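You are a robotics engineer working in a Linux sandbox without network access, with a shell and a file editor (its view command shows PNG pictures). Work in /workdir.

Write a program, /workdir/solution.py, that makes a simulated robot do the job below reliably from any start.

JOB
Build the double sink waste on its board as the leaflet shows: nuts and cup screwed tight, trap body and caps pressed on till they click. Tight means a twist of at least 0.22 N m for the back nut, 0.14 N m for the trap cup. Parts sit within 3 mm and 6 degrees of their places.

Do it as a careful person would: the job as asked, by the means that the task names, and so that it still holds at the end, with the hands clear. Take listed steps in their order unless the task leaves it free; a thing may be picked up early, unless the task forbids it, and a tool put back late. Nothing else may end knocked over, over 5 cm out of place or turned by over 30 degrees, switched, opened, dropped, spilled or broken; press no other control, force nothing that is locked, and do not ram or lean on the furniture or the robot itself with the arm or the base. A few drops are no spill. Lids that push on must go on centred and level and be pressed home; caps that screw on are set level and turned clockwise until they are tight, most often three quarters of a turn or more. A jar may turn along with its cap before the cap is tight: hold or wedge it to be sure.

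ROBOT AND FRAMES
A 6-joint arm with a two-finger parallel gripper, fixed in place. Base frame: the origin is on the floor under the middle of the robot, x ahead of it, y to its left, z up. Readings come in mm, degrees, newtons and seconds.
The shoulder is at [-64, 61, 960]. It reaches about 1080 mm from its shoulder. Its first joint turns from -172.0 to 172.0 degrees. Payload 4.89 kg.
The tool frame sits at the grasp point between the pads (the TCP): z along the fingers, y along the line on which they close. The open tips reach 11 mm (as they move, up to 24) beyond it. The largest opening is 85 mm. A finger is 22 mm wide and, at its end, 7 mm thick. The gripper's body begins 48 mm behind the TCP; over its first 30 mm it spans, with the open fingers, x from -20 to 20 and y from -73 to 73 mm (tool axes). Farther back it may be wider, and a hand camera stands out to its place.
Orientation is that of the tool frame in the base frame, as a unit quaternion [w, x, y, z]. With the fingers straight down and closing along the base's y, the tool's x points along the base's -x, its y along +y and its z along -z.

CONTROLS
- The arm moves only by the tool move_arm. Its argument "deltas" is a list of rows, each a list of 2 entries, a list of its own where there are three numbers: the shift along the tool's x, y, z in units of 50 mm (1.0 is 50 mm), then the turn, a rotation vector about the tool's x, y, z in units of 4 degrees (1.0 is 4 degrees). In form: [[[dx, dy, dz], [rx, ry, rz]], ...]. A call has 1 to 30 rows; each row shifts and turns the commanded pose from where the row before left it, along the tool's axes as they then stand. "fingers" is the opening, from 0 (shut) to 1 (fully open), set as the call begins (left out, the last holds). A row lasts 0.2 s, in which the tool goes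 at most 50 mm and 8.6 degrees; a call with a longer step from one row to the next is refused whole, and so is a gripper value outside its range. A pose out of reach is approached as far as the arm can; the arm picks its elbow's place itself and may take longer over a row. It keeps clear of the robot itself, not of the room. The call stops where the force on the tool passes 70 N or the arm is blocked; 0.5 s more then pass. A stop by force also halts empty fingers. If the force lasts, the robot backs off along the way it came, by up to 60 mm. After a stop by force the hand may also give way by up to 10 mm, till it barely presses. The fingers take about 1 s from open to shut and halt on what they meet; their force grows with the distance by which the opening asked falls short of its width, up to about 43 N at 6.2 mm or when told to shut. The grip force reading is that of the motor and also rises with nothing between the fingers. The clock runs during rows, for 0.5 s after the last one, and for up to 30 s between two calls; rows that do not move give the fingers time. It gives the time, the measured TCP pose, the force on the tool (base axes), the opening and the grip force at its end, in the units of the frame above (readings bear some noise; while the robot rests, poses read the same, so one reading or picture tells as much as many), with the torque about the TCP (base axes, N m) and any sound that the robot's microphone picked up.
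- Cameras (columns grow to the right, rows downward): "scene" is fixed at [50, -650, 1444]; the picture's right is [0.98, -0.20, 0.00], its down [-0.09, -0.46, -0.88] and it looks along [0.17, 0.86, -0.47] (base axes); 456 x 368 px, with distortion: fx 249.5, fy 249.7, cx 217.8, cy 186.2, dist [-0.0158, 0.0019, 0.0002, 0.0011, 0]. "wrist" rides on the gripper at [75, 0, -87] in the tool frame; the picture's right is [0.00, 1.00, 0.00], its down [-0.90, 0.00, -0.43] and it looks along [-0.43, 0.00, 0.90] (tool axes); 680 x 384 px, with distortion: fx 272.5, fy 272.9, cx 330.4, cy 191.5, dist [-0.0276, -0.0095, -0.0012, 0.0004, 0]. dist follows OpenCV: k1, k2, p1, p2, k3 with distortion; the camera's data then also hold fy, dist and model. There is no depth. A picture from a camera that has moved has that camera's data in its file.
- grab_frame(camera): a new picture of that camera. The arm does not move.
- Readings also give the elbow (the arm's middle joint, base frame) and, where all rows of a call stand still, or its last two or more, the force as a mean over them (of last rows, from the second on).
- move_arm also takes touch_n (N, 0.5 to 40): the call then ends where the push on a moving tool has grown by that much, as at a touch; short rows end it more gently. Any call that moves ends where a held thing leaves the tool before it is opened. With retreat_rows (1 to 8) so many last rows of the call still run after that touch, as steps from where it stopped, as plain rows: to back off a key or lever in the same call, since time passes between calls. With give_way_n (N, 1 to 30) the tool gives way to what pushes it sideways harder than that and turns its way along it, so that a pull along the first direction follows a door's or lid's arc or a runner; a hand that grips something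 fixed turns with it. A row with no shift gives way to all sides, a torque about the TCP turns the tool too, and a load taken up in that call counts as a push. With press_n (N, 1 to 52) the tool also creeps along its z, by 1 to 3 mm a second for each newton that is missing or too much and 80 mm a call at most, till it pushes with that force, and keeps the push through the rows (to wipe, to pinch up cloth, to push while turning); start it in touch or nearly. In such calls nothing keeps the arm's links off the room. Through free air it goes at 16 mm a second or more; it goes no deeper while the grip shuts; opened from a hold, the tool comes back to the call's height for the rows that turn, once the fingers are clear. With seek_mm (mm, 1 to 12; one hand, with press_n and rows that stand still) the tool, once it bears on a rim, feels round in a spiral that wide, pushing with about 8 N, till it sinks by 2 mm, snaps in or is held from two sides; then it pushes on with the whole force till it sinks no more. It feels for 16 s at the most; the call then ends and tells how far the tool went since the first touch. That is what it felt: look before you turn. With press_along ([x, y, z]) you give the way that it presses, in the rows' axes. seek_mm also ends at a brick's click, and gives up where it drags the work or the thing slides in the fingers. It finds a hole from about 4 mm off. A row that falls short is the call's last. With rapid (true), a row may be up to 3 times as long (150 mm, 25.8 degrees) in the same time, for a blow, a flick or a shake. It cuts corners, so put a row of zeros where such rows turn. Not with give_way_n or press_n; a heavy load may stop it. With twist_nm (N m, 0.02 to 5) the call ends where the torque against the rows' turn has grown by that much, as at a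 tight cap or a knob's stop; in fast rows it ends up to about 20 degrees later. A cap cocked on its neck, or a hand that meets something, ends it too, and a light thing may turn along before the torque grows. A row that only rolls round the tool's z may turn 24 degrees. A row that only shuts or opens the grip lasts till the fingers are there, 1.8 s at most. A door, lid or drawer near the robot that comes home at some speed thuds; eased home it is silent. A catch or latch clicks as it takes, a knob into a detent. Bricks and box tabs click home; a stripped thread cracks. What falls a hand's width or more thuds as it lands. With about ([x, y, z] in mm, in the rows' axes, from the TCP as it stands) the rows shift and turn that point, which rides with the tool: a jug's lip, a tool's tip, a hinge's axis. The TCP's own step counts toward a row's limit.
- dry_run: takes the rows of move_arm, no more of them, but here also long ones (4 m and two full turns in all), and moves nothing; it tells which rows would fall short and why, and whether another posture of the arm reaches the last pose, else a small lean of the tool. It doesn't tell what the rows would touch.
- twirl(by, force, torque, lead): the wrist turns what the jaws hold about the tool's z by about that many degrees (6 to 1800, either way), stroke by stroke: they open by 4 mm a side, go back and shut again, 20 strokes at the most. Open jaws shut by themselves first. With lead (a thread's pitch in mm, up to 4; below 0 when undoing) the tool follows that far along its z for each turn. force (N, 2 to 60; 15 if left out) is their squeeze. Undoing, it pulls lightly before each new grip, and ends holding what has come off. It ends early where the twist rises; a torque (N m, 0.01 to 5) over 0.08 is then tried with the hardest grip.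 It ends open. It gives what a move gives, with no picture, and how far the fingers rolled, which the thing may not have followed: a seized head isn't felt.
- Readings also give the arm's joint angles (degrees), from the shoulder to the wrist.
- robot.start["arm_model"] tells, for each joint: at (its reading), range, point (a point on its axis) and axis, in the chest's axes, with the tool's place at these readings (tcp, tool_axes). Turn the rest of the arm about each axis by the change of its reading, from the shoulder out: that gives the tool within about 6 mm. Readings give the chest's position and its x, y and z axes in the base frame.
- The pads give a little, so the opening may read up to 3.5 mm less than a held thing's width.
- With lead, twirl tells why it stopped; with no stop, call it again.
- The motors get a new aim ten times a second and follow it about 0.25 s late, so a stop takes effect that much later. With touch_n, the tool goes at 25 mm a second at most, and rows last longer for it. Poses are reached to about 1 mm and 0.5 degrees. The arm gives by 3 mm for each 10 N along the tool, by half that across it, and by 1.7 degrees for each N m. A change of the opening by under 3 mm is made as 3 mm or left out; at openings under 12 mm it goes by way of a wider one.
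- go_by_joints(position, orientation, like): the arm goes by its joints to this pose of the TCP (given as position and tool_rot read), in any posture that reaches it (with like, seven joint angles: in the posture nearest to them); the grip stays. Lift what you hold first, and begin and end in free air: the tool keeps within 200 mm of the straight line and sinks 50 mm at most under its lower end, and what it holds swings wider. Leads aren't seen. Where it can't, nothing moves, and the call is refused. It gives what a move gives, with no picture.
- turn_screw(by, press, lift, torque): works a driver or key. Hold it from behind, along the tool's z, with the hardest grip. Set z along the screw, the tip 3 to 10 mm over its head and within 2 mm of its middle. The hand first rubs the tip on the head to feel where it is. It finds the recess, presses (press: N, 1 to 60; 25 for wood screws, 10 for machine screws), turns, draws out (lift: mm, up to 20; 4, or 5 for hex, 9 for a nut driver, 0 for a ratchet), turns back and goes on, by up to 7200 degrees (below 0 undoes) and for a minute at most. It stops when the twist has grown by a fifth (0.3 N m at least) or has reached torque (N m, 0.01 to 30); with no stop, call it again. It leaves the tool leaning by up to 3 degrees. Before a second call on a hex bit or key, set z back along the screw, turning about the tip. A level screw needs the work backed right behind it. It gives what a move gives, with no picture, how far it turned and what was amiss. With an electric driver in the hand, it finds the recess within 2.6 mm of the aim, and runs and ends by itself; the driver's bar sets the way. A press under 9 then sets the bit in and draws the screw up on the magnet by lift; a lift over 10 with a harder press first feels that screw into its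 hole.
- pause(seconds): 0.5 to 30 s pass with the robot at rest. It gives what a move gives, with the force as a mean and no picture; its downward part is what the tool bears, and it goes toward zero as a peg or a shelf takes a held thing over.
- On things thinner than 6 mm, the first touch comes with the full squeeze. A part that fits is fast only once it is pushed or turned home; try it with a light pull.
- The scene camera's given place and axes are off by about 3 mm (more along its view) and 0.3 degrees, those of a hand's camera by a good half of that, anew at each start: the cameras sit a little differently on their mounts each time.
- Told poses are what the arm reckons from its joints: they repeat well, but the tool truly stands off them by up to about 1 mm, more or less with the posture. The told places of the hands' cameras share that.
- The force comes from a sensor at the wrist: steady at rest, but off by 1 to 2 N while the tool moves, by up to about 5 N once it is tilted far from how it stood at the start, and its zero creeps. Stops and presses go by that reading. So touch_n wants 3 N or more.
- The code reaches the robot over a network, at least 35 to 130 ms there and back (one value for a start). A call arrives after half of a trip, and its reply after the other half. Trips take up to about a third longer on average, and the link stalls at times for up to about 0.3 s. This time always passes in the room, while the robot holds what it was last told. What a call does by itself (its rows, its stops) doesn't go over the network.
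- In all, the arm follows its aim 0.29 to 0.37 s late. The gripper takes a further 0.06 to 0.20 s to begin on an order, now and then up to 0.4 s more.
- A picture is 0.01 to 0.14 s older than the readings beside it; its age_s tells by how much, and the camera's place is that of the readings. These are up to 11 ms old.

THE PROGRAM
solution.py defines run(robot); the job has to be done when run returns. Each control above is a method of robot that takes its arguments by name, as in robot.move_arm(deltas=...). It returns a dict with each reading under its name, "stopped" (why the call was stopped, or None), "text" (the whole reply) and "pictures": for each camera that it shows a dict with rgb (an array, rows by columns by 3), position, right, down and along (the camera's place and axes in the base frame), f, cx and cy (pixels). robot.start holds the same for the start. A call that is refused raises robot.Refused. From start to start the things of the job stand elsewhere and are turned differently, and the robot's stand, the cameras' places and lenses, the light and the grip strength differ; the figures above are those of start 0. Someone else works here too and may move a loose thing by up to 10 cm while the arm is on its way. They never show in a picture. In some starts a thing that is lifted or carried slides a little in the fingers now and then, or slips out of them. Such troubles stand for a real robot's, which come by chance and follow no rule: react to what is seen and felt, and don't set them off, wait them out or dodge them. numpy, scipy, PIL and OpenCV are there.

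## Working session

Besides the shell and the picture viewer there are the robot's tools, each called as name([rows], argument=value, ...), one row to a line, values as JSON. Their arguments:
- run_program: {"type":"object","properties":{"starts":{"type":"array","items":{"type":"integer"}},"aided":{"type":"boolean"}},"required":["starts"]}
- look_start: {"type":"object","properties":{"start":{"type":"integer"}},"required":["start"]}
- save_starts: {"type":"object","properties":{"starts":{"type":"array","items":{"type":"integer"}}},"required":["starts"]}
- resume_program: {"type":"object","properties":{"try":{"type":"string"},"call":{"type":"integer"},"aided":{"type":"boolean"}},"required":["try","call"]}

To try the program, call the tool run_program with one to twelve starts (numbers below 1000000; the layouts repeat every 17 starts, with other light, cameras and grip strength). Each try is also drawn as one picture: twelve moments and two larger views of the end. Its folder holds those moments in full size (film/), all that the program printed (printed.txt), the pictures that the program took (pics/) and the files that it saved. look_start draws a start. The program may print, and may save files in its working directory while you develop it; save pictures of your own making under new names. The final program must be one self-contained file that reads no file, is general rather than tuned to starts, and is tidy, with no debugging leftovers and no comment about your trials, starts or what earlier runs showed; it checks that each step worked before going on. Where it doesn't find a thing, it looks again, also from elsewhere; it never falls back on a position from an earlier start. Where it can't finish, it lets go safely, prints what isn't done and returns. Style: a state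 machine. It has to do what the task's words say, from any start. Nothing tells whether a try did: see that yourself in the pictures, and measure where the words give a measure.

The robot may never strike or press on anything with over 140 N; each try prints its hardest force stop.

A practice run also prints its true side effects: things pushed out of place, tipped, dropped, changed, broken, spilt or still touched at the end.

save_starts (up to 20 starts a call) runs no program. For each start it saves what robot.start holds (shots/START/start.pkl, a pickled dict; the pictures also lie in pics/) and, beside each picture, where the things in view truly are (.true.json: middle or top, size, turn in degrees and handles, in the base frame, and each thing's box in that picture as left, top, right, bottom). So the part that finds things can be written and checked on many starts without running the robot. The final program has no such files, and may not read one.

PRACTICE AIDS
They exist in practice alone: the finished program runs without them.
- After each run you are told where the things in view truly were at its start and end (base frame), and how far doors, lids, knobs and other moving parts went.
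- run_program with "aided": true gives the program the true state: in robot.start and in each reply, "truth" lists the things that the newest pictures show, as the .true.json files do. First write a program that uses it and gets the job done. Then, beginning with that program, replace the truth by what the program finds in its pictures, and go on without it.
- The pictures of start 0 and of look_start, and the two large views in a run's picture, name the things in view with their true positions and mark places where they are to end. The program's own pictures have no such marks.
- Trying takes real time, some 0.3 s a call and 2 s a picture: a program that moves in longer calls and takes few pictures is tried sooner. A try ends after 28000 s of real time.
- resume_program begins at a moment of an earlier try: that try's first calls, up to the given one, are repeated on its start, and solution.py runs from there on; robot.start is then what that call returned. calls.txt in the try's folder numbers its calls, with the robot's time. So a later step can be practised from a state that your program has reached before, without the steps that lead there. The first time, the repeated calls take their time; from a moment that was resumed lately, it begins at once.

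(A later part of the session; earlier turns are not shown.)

```bash
cd /workdir && n=$(grep -n "== pick trap body" runs/042_start87/trace.txt | tail -1 | cut -d: -f1); tail -n +$n runs/042_start87/trace.txt | cut -c1-230 | head -190
```

```text
== pick trap body trap body centre [695.9 604.6 753.4] bottom 719.4 tilt 0 dir 0 yaw -30
 300  613.3 n6  [695.3, 605.1, 901.7] y44.8 l0.5 F [ 0.3 -0.5 -0.3] Mz 0.01 g 63.3 {'gap': 63.0}  
 301  616.8 n8  [695.2, 604.8, 829.8] y44.8 l0.3 F [ 0.7 -0.1  0.7] Mz 0.01 g 63.3 {'touch_n': 10}  
 302 PIC 38 
   fit trap body [695.1 603.  719.4] yaw -31.1 share 1.00
   -> locate 1.79 [695.1 603.  719.4]
 303  618.3 n1  [694.5, 602.8, 820.6] y44.8 l0.4 F [1.1 0.  0.4] Mz 0.02 g 63.3   
 304  620.0 n5  [694.4, 602.7, 798.9] y44.8 l0.4 F [ 0.4 -0.6  0.7] Mz 0.02 g 63.3 {'touch_n': np.float64(6.0)}  
   lower slack [0.45, 0.19, 0.11] err [-0.67, -0.34, -0.84] False
 305 PIC 39 
   fit trap body [695.4 603.4 719.4] yaw -31.2 share 0.97
   -> locate 0.47 [695.4 603.4 719.4]
 306  622.9 n2  [694.5, 603.0, 799.2] y44.8 l0.1 F [ 0.3 -0.6  0.6] Mz 0.02 g 50.1 {'gap': 0}  
 307  624.0 n2  [694.7, 603.4, 823.0] y44.8 l0.3 F [ 0.8 -0.3 -0.9] Mz 0.0 g 50.1   
== put_on trap body 
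 308  625.7 n5  [694.3, 602.8, 965.0] y44.8 l0.2 F [ 0.4  0.  -0.5] Mz 0.01 g 50.1   
 309  628.6 n11 [660.9, 297.7, 964.8] y76.0 l0.3 F [ 1.1  0.2 -0.4] Mz 0.01 g 49.5   
 310  629.6 n2  [661.0, 298.2, 955.0] y76.0 l0.3 F [ 0.1 -0.4  0. ] Mz 0.02 g 49.5   
 311  632.8 n12 [660.4, 298.4, 926.6] y76.0 l0.3 F [ 0.  -0.6  1.3] Mz 0.01 g 49.5 {'touch_n': 5} row 12: TOUCH 
   lower slack [-0.56, -0.03, 0.96] err [0.1, 0.24, 4.1] True
 312  634.1 n2  [660.4, 298.4, 926.6] y76.0 l0.3 F [ 0.4 -0.5  0.7] Mz 0.01 g 60.9 {'gap': 61.0}  
 313  635.1 n2  [659.8, 298.3, 948.1] y76.0 l0.3 F [ 0.6 -0.4 -0.2] Mz -0.01 g 60.9   
== square_outlet trap body 
 314  637.8 n10 [661.1, 299.1, 971.2] y0.1 l0.2 F [ 0.2 -0.4  0. ] Mz 0.0 g 85.2 {'gap': 85.0}  
 315 PIC 40 
   fit trap body [660.5 299.  846.7] yaw 5.1 share 0.59
 316  640.2 n1  [660.9, 298.8, 957.9] y2.5 l0.1 F [ 0.4 -0.5  0.5] Mz 0.01 g 63.3 {'gap': 63.0}  
 317  642.4 n8  [660.2, 299.2, 926.7] y2.5 l0.1 F [ 0.5 -0.4  0.9] Mz 0.01 g 63.3 {'touch_n': 5}  
   lower slack [-0.31, 0.19, 0.11] err [-0.32, 0.16, -0.34] False
 318  644.5 n2  [660.2, 299.3, 927.0] y2.5 l0.1 F [ 0.3 -0.4  0.8] Mz 0.01 g 49.2 {'gap': 0}  
 319  645.6 n2  [660.2, 299.3, 927.0] y-2.3 l0.1 F [0.8 0.  0.4] Mz 0.02 g 49.2   
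 320  647.0 n2  [660.2, 299.3, 927.0] y-2.3 l0.1 F [ 0.6 -0.3  0.6] Mz 0.01 g 61.5 {'gap': 61.0}  
 321  648.1 n2  [660.4, 299.3, 948.2] y-2.3 l0.2 F [ 0.1 -0.1 -0.6] Mz 0.01 g 61.5   
 322  649.6 n1  [660.3, 299.1, 971.6] y0.2 l0.3 F [ 0.8 -0.6 -0.3] Mz 0.01 g 85.2 {'gap': 85.0}  
 323 PIC 41 
   fit trap body [660.3 298.8 847.1] yaw -0.6 share 0.71
== check trap body 
 324  652.0 n1  [660.5, 299.1, 971.7] y0.2 l0.2 F [ 0.5 -0.2 -0.5] Mz 0.0 g 39.6 {'gap': 39}  
 325  654.1 n7  [661.0, 299.2, 941.0] y-0.3 l0.3 F [ 0.7 -0.1  0.8] Mz 0.02 g 39.6 {'touch_n': 5}  
   lower slack [0.01, -0.05, -0.01] err [0.48, 0.16, -0.39] False
 326  655.7 n6  [660.6, 297.9, 937.8] y0.2 l0.2 F [0.6 0.1 1. ] Mz 0.01 g 39.6 {'touch_n': 4} row 5: TOUCH 
   lower slack [-0.38, -0.16, 0.31] err [0.08, -1.14, 6.41] True
   -> feel_top 914.82 
 327  659.0 n10 [661.2, 298.2, 936.6] y0.2 l0.3 F [-3.5 -2.5 28.6] Mz 0.01 g 38.4 {'press_n': 32.0}  {'heard': 'snap'}
 328  659.9 n2  [660.4, 298.3, 947.4] y0.2 l0.1 F [ 0.1 -0.5 -0.6] Mz 0.01 g 38.7  row 2: the held thing left the tool 
 329  660.8 n1  [660.5, 299.3, 951.7] y0.2 l0.1 F [ 0.3 -0.6 -0.8] Mz -0.01 g 38.7   
== choose trap body 
== pick dip tube dip tube centre [785.5 -51.1 742.4] bottom 719.4 tilt 0 dir 0 yaw 0
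 330  664.0 n9  [784.7, -51.4, 951.6] y-4.9 l0.3 F [ 0.4 -0.4  0.2] Mz 0.01 g 41.7 {'gap': 41.5}  
 331  670.2 n15 [784.6, -51.3, 812.2] y-4.9 l0.3 F [ 0.3 -0.4  0.8] Mz 0.02 g 41.7 {'touch_n': 10}  
 332 PIC 42 
   fit dip tube [786.  -51.1 719.4] yaw 0.0 share 0.97
   -> locate 0.54 [786.  -51.1 719.4]
 333  671.2 n1  [785.7, -51.8, 802.6] y-4.9 l0.3 F [ 0.4 -0.2  0.4] Mz 0.0 g 41.7   
 334  673.1 n6  [785.6, -50.7, 775.2] y-4.4 l0.3 F [ 0.4 -0.3  0.4] Mz 0.02 g 41.7 {'touch_n': np.float64(6.0)}  
   lower slack [0.26, 0.57, -0.84] err [-0.43, 0.38, -0.35] False
 335 PIC 43 
   fit dip tube [786.2 -51.2 719.4] yaw 0.0 share 0.95
   -> locate 0.2 [786.2 -51.2 719.4]
 336  674.8 n2  [785.7, -50.7, 775.4] y-4.4 l0.3 F [ 0.4 -0.3  0.6] Mz 0.02 g 28.5 {'gap': 0}  
 337  675.8 n2  [785.5, -50.6, 800.9] y-4.4 l0.3 F [ 0.5 -0.3 -0.6] Mz 0.0 g 28.5   
== put_on dip tube 
 338  677.9 n7  [785.0, -50.5, 990.4] y-4.4 l0.3 F [ 0.5 -0.2 -0.8] Mz -0.02 g 28.5   
 339  681.2 n13 [660.0, 299.9, 988.8] y-4.4 l0.2 F [ 0.8 -0.4 -0.1] Mz 0.0 g 27.6   
 340  682.3 n2  [660.0, 299.8, 979.5] y-4.4 l0.2 F [ 0.4 -0.3  0.2] Mz 0.01 g 27.6   
 341  685.7 n13 [660.2, 299.0, 949.8] y-4.4 l0.3 F [ 0.9 -0.3  0.6] Mz 0.02 g 27.6 {'touch_n': 5} row 13: TOUCH 
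   lower slack [0.01, -0.58, -0.08] err [0.18, -0.08, 4.4] True
 342  687.2 n2  [660.1, 299.1, 949.8] y-4.4 l0.3 F [ 0.4 -0.2  0.3] Mz 0.02 g 39.9 {'gap': 39.5}  
 343  688.3 n2  [660.1, 298.8, 975.4] y-4.4 l0.3 F [ 0.5 -0.3 -0.5] Mz 0.0 g 39.9   
== check dip tube 
 344  689.8 n1  [660.1, 298.9, 975.3] y-4.4 l0.4 F [ 0.5 -0.2 -0.3] Mz 0.0 g 18.0 {'gap': 18}  
 345  690.8 n2  [660.9, 298.9, 969.2] y-4.4 l0.4 F [ 0.4 -0.4  0.4] Mz 0.01 g 18.0 {'touch_n': 5}  
   lower slack [0.33, 0.11, 0.34] err [0.38, -0.14, 0.08] False
 346  692.6 n6  [660.4, 299.8, 964.3] y-4.4 l0.4 F [ 0.4 -0.2  0.7] Mz 0.01 g 18.0 {'touch_n': 4} row 6: TOUCH 
   lower slack [-0.04, 0.2, 0.21] err [-0.12, 0.76, 5.18] True
   -> feel_top 939.59 
 347  695.3 n10 [660.9, 299.8, 964.1] y-4.5 l0.1 F [-1.  -1.2 13.5] Mz 0.01 g 18.0 {'press_n': 15.0}  
 348  696.3 n2  [660.7, 299.7, 978.0] y-4.5 l0.3 F [ 0.6 -0.4 -0.4] Mz -0.01 g 18.0   
== choose dip tube 
== pick trap cup trap cup centre [668.  -80.  743.9] bottom 719.4 tilt 0 dir 0 yaw 0
 349  699.4 n9  [667.0, -80.4, 977.6] y-10.3 l0.4 F [0.8 0.1 0. ] Mz 0.0 g 72.0 {'gap': 71.8}  
 350  706.9 n17 [669.0, -80.2, 809.9] y-10.3 l0.3 F [ 0.4 -0.5  0.5] Mz 0.02 g 72.0 {'touch_n': 10}  
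 351 PIC 44 
   fit trap cup [668.4 -80.  719.4] yaw 0.0 share 0.94
   -> locate 0.38 [668.4 -80.  719.4]
 352  707.9 n1  [668.8, -80.1, 799.2] y-10.3 l0.3 F [ 0.4 -0.7  0.6] Mz 0.02 g 72.0   
 353  710.1 n8  [669.1, -80.1, 764.5] y-9.8 l0.3 F [ 0.3 -0.6  0.6] Mz 0.02 g 72.0 {'touch_n': np.float64(6.0)}  
   lower slack [-0.35, 0.12, 0.57] err [0.73, -0.15, 0.59] False
 354 PIC 45 
   fit trap cup [668.4 -80.  719.4] yaw 0.0 share 0.84
   -> locate 0.05 [668.4 -80.  719.4]
 355  712.4 n2  [669.1, -80.0, 764.8] y-9.9 l0.3 F [ 0.4 -0.2  0.5] Mz 0.02 g 57.9 {'gap': 0}  
 356  713.5 n2  [668.8, -80.1, 789.6] y-9.8 l0.3 F [ 0.7 -0.4 -0.6] Mz -0.01 g 57.9   
== put_on trap cup 
 357  715.8 n8  [668.5, -79.9, 1005.2] y-9.8 l0.3 F [ 0.4 -0.8 -0.7] Mz 0.0 g 57.3   
 358  719.2 n13 [662.7, 299.4, 1004.2] y-9.9 l0.2 F [ 0.8 -1.1  0.1] Mz 0.01 g 57.3   
 359  720.3 n2  [661.4, 298.5, 995.2] y-9.9 l0.4 F [ 0.3 -0.1  0.1] Mz 0.01 g 57.3   
 360  724.2 n17 [661.2, 299.1, 957.4] y-9.9 l0.1 F [ 0.5 -0.1  0.8] Mz 0.03 g 57.3 {'touch_n': 5} row 17: TOUCH 
   lower slack [-0.17, 0.34, -0.32] err [0.02, 0.18, 7.6] True
 361  741.5 n3  [656.1, 300.9, 958.5] y-11.0 l0.9 F [0.3 0.2 7.8] Mz 0.02 g 57.3 {'press_n': 8, 'seek_mm': 5}  {'the tool went since the first touch': [-5.2, 1.9, 1.1], 'heard': 'pop'}
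 362  758.4 n3  [651.2, 300.6, 958.8] y-12.1 l1.1 F [ 1.8 -1.6  7.8] Mz 0.01 g 57.3 {'press_n': 8, 'seek_mm': 5}  {'the tool went since the first touch': [-4.7, -0.3, 0.3]}
== screw trap cup 
 363  760.3 n2  [651.5, 300.4, 959.0] y-12.1 l1.1 F [ 0.9 -0.5  0.2] Mz 0.01 g 69.6 {'gap': 69.3}  
 364  761.1 n1  [648.8, 302.4, 946.8] y-11.9 l0.2 F [ 0.5 -0.7  0.5] Mz 0.02 g 69.6   
 365  763.8 n10 [648.9, 301.7, 946.4] y173.7 l0.1 F [ 0.2 -0.2  0.3] Mz 0.01 g 69.6   
 366  765.9 n2  [649.0, 301.6, 946.6] y173.5 l0.1 F [ 0.4 -0.4  0.1] Mz 0.01 g 57.9 {'gap': 0}  
 367  769.0 n30 [650.4, 304.8, 947.4] y123.6 l1.6 F [1.3 0.7 0.9] Mz 0.01 g 57.9 {'press_n': 4, 'twist_nm': 0.12} row 7: the torque grew by the amount asked 
 368  769.9 n1  [650.7, 304.9, 947.6] y121.8 l1.5 F [1.4 0.2 0.5] Mz 0.01 g 57.9   
 369  770.7 n1  [650.8, 305.1, 947.5] y119.8 l1.8 F [1.5 0.6 0.3] Mz 0.02 g 57.9   
 370  771.6 n1  [650.8, 305.3, 947.6] y117.7 l1.8 F [1.9 1.  0.3] Mz 0.04 g 57.9   
 371  772.5 n1  [650.6, 305.2, 947.8] y115.8 l1.9 F [2.7 2.6 0.3] Mz 0.05 g 57.9   
 372  773.3 n1  [650.6, 305.3, 947.8] y114.0 l1.9 F [2.1 3.  1.8] Mz 0.07 g 57.9   
 373  774.2 n1  [651.0, 305.7, 948.1] y112.0 l1.9 F [2.3 3.3 2. ] Mz 0.05 g 57.9   
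 374  775.1 n1  [650.8, 305.5, 948.3] y109.9 l2.1 F [3.7 2.4 1.9] Mz 0.08 g 57.9   
 375  775.9 n1  [650.9, 305.7, 948.3] y107.8 l2.1 F [3.4 2.5 1.8] Mz 0.06 g 57.9   
 376  776.8 n1  [650.7, 305.8, 948.4] y105.9 l2.1 F [3.2 2.4 2. ] Mz 0.05 g 57.9   
 377  777.7 n1  [651.2, 305.9, 948.4] y104.1 l2.1 F [2.9 2.6 2. ] Mz 0.06 g 57.9   
 378  778.5 n1  [651.0, 306.0, 948.5] y102.0 l2.1 F [3.2 2.4 2.1] Mz 0.04 g 57.9   
 379  779.4 n1  [650.8, 306.1, 948.6] y100.1 l2.0 F [3.5 2.  1.6] Mz 0.05 g 57.9   
 380  780.3 n1  [651.5, 305.9, 948.6] y98.1 l2.0 F [2.6 2.7 1.7] Mz 0.05 g 57.9   
 381  781.2 n1  [651.2, 305.5, 948.8] y95.8 l2.2 F [3.6 2.3 1.7] Mz 0.06 g 57.9   
 382  782.0 n1  [651.3, 305.7, 948.7] y93.9 l2.2 F [3.3 1.9 3.2] Mz 0.04 g 57.9   
 383  782.9 n1  [651.3, 305.8, 948.8] y91.9 l2.4 F [3.2 2.2 1.6] Mz 0.06 g 57.9   
 384  783.8 n1  [651.7, 305.8, 948.8] y90.0 l2.2 F [3.8 1.6 3.3] Mz 0.05 g 57.9   
 385  784.6 n1  [651.6, 305.4, 948.8] y88.1 l2.3 F [3.3 2.9 3.2] Mz 0.06 g 57.9   
 386  785.5 n1  [652.1, 305.5, 949.0] y86.0 l2.3 F [3.7 1.8 3.8] Mz 0.04 g 57.9   
 387  786.4 n1  [651.6, 305.7, 949.0] y84.0 l2.5 F [3.9 1.9 3.2] Mz 0.04 g 57.9   
 388  787.3 n1  [652.1, 305.7, 949.0] y82.0 l2.3 F [4.2 1.8 3.4] Mz 0.04 g 57.9   
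 389  788.1 n1  [652.4, 305.1, 949.1] y79.9 l2.4 F [4.4 1.3 3.6] Mz 0.03 g 57.9   
 390  789.1 n1  [652.0, 305.1, 949.2] y78.0 l2.5 F [5.  0.6 3.3] Mz 0.04 g 57.9   
 391  789.9 n1  [651.8, 305.0, 949.3] y75.9 l2.4 F [4.7 1.1 3.5] Mz 0.05 g 57.9   
 392  790.8 n1  [652.0, 304.5, 949.1] y73.9 l2.2 F [3.8 1.4 3.7] Mz 0.05 g 57.9   
 393  791.7 n1  [651.8, 304.4, 949.2] y71.9 l2.3 F [ 4.4 -0.2  3.8] Mz 0.03 g 57.9   
 394  792.5 n1  [651.8, 304.5, 949.2] y69.9 l2.3 F [ 4.4 -1.1  3.5] Mz 0.03 g 57.9   
 395  793.4 n1  [651.6, 304.4, 949.2] y67.9 l2.3 F [4.5 0.5 2.8] Mz 0.03 g 57.9   
 396  794.3 n1  [651.5, 304.2, 949.2] y65.9 l2.5 F [ 4.4 -0.2  3.2] Mz 0.04 g 57.9   
 397  795.1 n1  [651.6, 304.2, 949.2] y63.8 l2.4 F [ 4.4 -1.1  3.3] Mz 0.03 g 57.9   
 398  796.0 n1  [651.7, 304.2, 949.2] y61.7 l2.5 F [ 4.2 -1.2  3.2] Mz 0.04 g 57.9   
 399  796.9 n1  [652.0, 304.0, 949.3] y60.0 l2.4 F [ 4.1 -1.   3.2] Mz 0.03 g 57.9   
 400  797.8 n1  [652.1, 304.0, 949.3] y57.9 l2.4 F [ 5.  -1.4  3.4] Mz 0.01 g 57.9   
 401  798.6 n1  [652.2, 304.0, 949.2] y55.8 l2.5 F [ 4.4 -1.4  3.1] Mz 0.02 g 57.9   
 402  799.5 n1  [652.2, 304.0, 949.2] y54.2 l2.4 F [ 4.2 -1.1  3.6] Mz 0.02 g 57.9   
 403  800.3 n1  [652.3, 303.5, 949.3] y52.0 l2.1 F [ 5.  -2.   3.3] Mz 0.03 g 57.9   
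 404  801.2 n1  [652.2, 303.7, 949.2] y49.8 l2.1 F [ 4.1 -1.7  3.5] Mz 0.03 g 57.9   
 405  802.1 n1  [652.3, 303.6, 949.1] y47.7 l2.2 F [ 4.1 -3.3  3.3] Mz 0.03 g 57.9   
 406  803.0 n1  [652.1, 303.6, 949.1] y45.7 l2.3 F [ 3.9 -2.4  3.5] Mz 0.03 g 57.9   
 407  803.8 n1  [652.0, 303.4, 949.1] y43.8 l2.3 F [ 3.8 -2.5  3.6] Mz 0.04 g 57.9   
 408  804.7 n1  [652.2, 303.7, 949.0] y41.6 l2.3 F [ 3.6 -3.1  3.1] Mz 0.02 g 57.9   
 409  805.5 n1  [652.0, 303.2, 949.0] y40.0 l2.1 F [ 4.9 -3.9  4.1] Mz 0.02 g 57.9   
 410  806.4 n1  [652.0, 303.2, 948.9] y37.9 l2.1 F [ 4.2 -3.1  3.6] Mz 0.03 g 57.9   
 411  807.3 n1  [652.0, 303.1, 948.8] y35.5 l2.1 F [ 4.  -3.1  3.6] Mz 0.02 g 57.9   
 412  808.1 n1  [652.0, 302.9, 949.1] y33.8 l2.2 F [ 3.8 -3.4  3.9] Mz 0.01 g 57.9   
 413  809.0 n1  [652.0, 302.7, 949.1] y31.7 l2.1 F [ 3.9 -3.2  3.9] Mz 0.02 g 57.9   
 414  809.9 n1  [652.2, 303.1, 949.0] y29.9 l2.0 F [ 4.3 -4.3  3.6] Mz 0.02 g 57.9   
 415  810.8 n1  [652.0, 302.8, 948.9] y27.8 l1.9 F [ 4.2 -3.6  3.8] Mz 0.02 g 57.9   
 416  811.6 n1  [652.2, 302.8, 948.9] y25.8 l1.8 F [ 4.4 -4.8  2.6] Mz 0.02 g 57.9   
 417  812.5 n1  [652.2, 302.4, 948.8] y23.8 l1.6 F [ 4.3 -4.2  2.9] Mz 0.04 g 57.9   
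 418  813.6 n1  [651.9, 302.4, 948.9] y21.9 l1.6 F [ 3.3 -4.8  2. ] Mz 0.01 g 57.9   
 419  814.4 n1  [651.6, 302.3, 948.5] y19.8 l1.6 F [ 4.3 -5.5  1.5] Mz 0.02 g 57.9   
 420  815.3 n1  [651.6, 302.0, 948.5] y17.6 l1.6 F [ 4.  -6.2  2. ] Mz 0.02 g 57.9   
 421  816.2 n1  [651.4, 302.0, 948.5] y15.9 l1.5 F [ 3.8 -5.9  2.1] Mz 0.02 g 57.9   
 422  817.0 n1  [651.1, 301.9, 948.7] y13.7 l1.7 F [ 3.7 -5.4  2.7] Mz 0.01 g 57.9   
 423  817.9 n1  [651.2, 302.2, 948.7] y11.9 l1.6 F [ 3.5 -5.1  2.7] Mz 0.03 g 57.9   
 424  818.8 n1  [651.1, 301.9, 948.7] y9.8 l1.4 F [ 3.7 -5.8  2.3] Mz 0.02 g 57.9   
 425  819.6 n1  [651.0, 302.2, 948.6] y7.7 l1.5 F [ 3.4 -7.1  2.7] Mz 0.02 g 57.9   
 426  820.5 n1  [651.3, 302.3, 948.6] y5.7 l1.3 F [ 3.8 -7.7  1.8] Mz 0.03 g 57.9   
 427  821.4 n1  [651.0, 302.3, 948.6] y3.9 l1.4 F [ 3.2 -6.4  1.9] Mz 0.0 g 57.9   
 428  822.2 n1  [650.6, 301.6, 948.7] y1.8 l1.6 F [ 3.6 -6.5  2.4] Mz 0.03 g 57.9   
 429  823.1 n1  [651.3, 301.8, 948.6] y0.0 l1.3 F [ 2.8 -7.1  2.2] Mz 0.04 g 57.9   
 430  824.0 n1  [651.2, 302.0, 948.6] y-1.9 l1.3 F [ 2.9 -7.6  2.5] Mz 0.04 g 57.9   
 431  824.9 n1  [651.1, 302.0, 948.7] y-4.2 l1.3 F [ 3.2 -7.9  2.4] Mz 0.05 g 57.9   
 432  825.7 n1  [651.0, 302.1, 948.7] y-6.3 l1.3 F [ 2.4 -7.7  2.4] Mz 0.05 g 57.9   
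 433  826.6 n1  [651.0, 301.8, 948.8] y-8.1 l1.0 F [ 1.2 -7.2  2. ] Mz 0.05 g 57.9   
 434  827.6 n1  [650.8, 301.8, 948.7] y-10.1 l1.0 F [ 2.  -7.7  3.6] Mz 0.05 g 57.9   
 435  828.5 n1  [650.8, 301.9, 948.8] y-12.2 l1.2 F [ 0.3 -7.4  3.1] Mz 0.04 g 57.9   
 436  829.5 n1  [650.8, 301.9, 948.8] y-14.3 l1.2 F [ 1.6 -8.1  3.9] Mz 0.03 g 57.9   
 437  830.4 n1  [651.0, 301.9, 948.8] y-16.0 l0.8 F [ 1.  -7.9  3.8] Mz 0.05 g 57.9   
 438  831.2 n1  [650.7, 301.9, 948.8] y-18.1 l1.1 F [ 0.6 -7.7  4.2] Mz 0.06 g 57.9   
 439  832.1 n1  [650.8, 301.9, 948.7] y-20.2 l1.0 F [-0.1 -7.5  5. ] Mz 0.02 g 57.9   
 440  833.0 n1  [650.9, 302.0, 948.9] y-22.1 l1.2 F [ 0.4 -7.4  2.9] Mz 0.05 g 57.9   
 441  833.8 n1  [650.9, 302.1, 949.0] y-24.2 l1.2 F [ 0.4 -7.9  5.1] Mz 0.04 g 57.9   
 442  834.7 n1  [650.5, 301.9, 948.9] y-26.1 l1.1 F [ 1.5 -6.8  3.5] Mz 0.04 g 57.9   
 443  835.6 n1  [650.5, 302.3, 949.1] y-28.2 l1.2 F [ 0.9 -7.5  4.9] Mz 0.06 g 57.9   
 444  836.5 n1  [650.5, 302.1, 949.1] y-30.3 l1.2 F [ 0.3 -7.7  4.8] Mz 0.07 g 57.9   
 445  837.3 n1  [650.5, 302.0, 949.1] y-32.0 l1.2 F [ 0.9 -6.   4.4] Mz 0.07 g 57.9   
 446  838.2 n1  [650.4, 302.1, 949.2] y-34.1 l1.3 F [ 1.  -6.5  4.9] Mz 0.07 g 57.9   
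 447  839.1 n1  [650.8, 302.4, 949.7] y-36.3 l1.2 F [ 0.4 -7.8  5.1] Mz 0.07 g 57.9   
 448  839.9 n1  [650.7, 302.3, 949.7] y-38.0 l1.3 F [ 0.8 -6.7  4.6] Mz 0.06 g 57.9   
 449  840.8 n1  [650.9, 302.2, 949.7] y-40.2 l1.2 F [ 1.5 -5.7  4.4] Mz 0.06 g 57.9   
 450  841.7 n1  [650.8, 302.1, 949.8] y-42.1 l1.4 F [ 0.7 -6.2  4.6] Mz 0.06 g 57.9   
```

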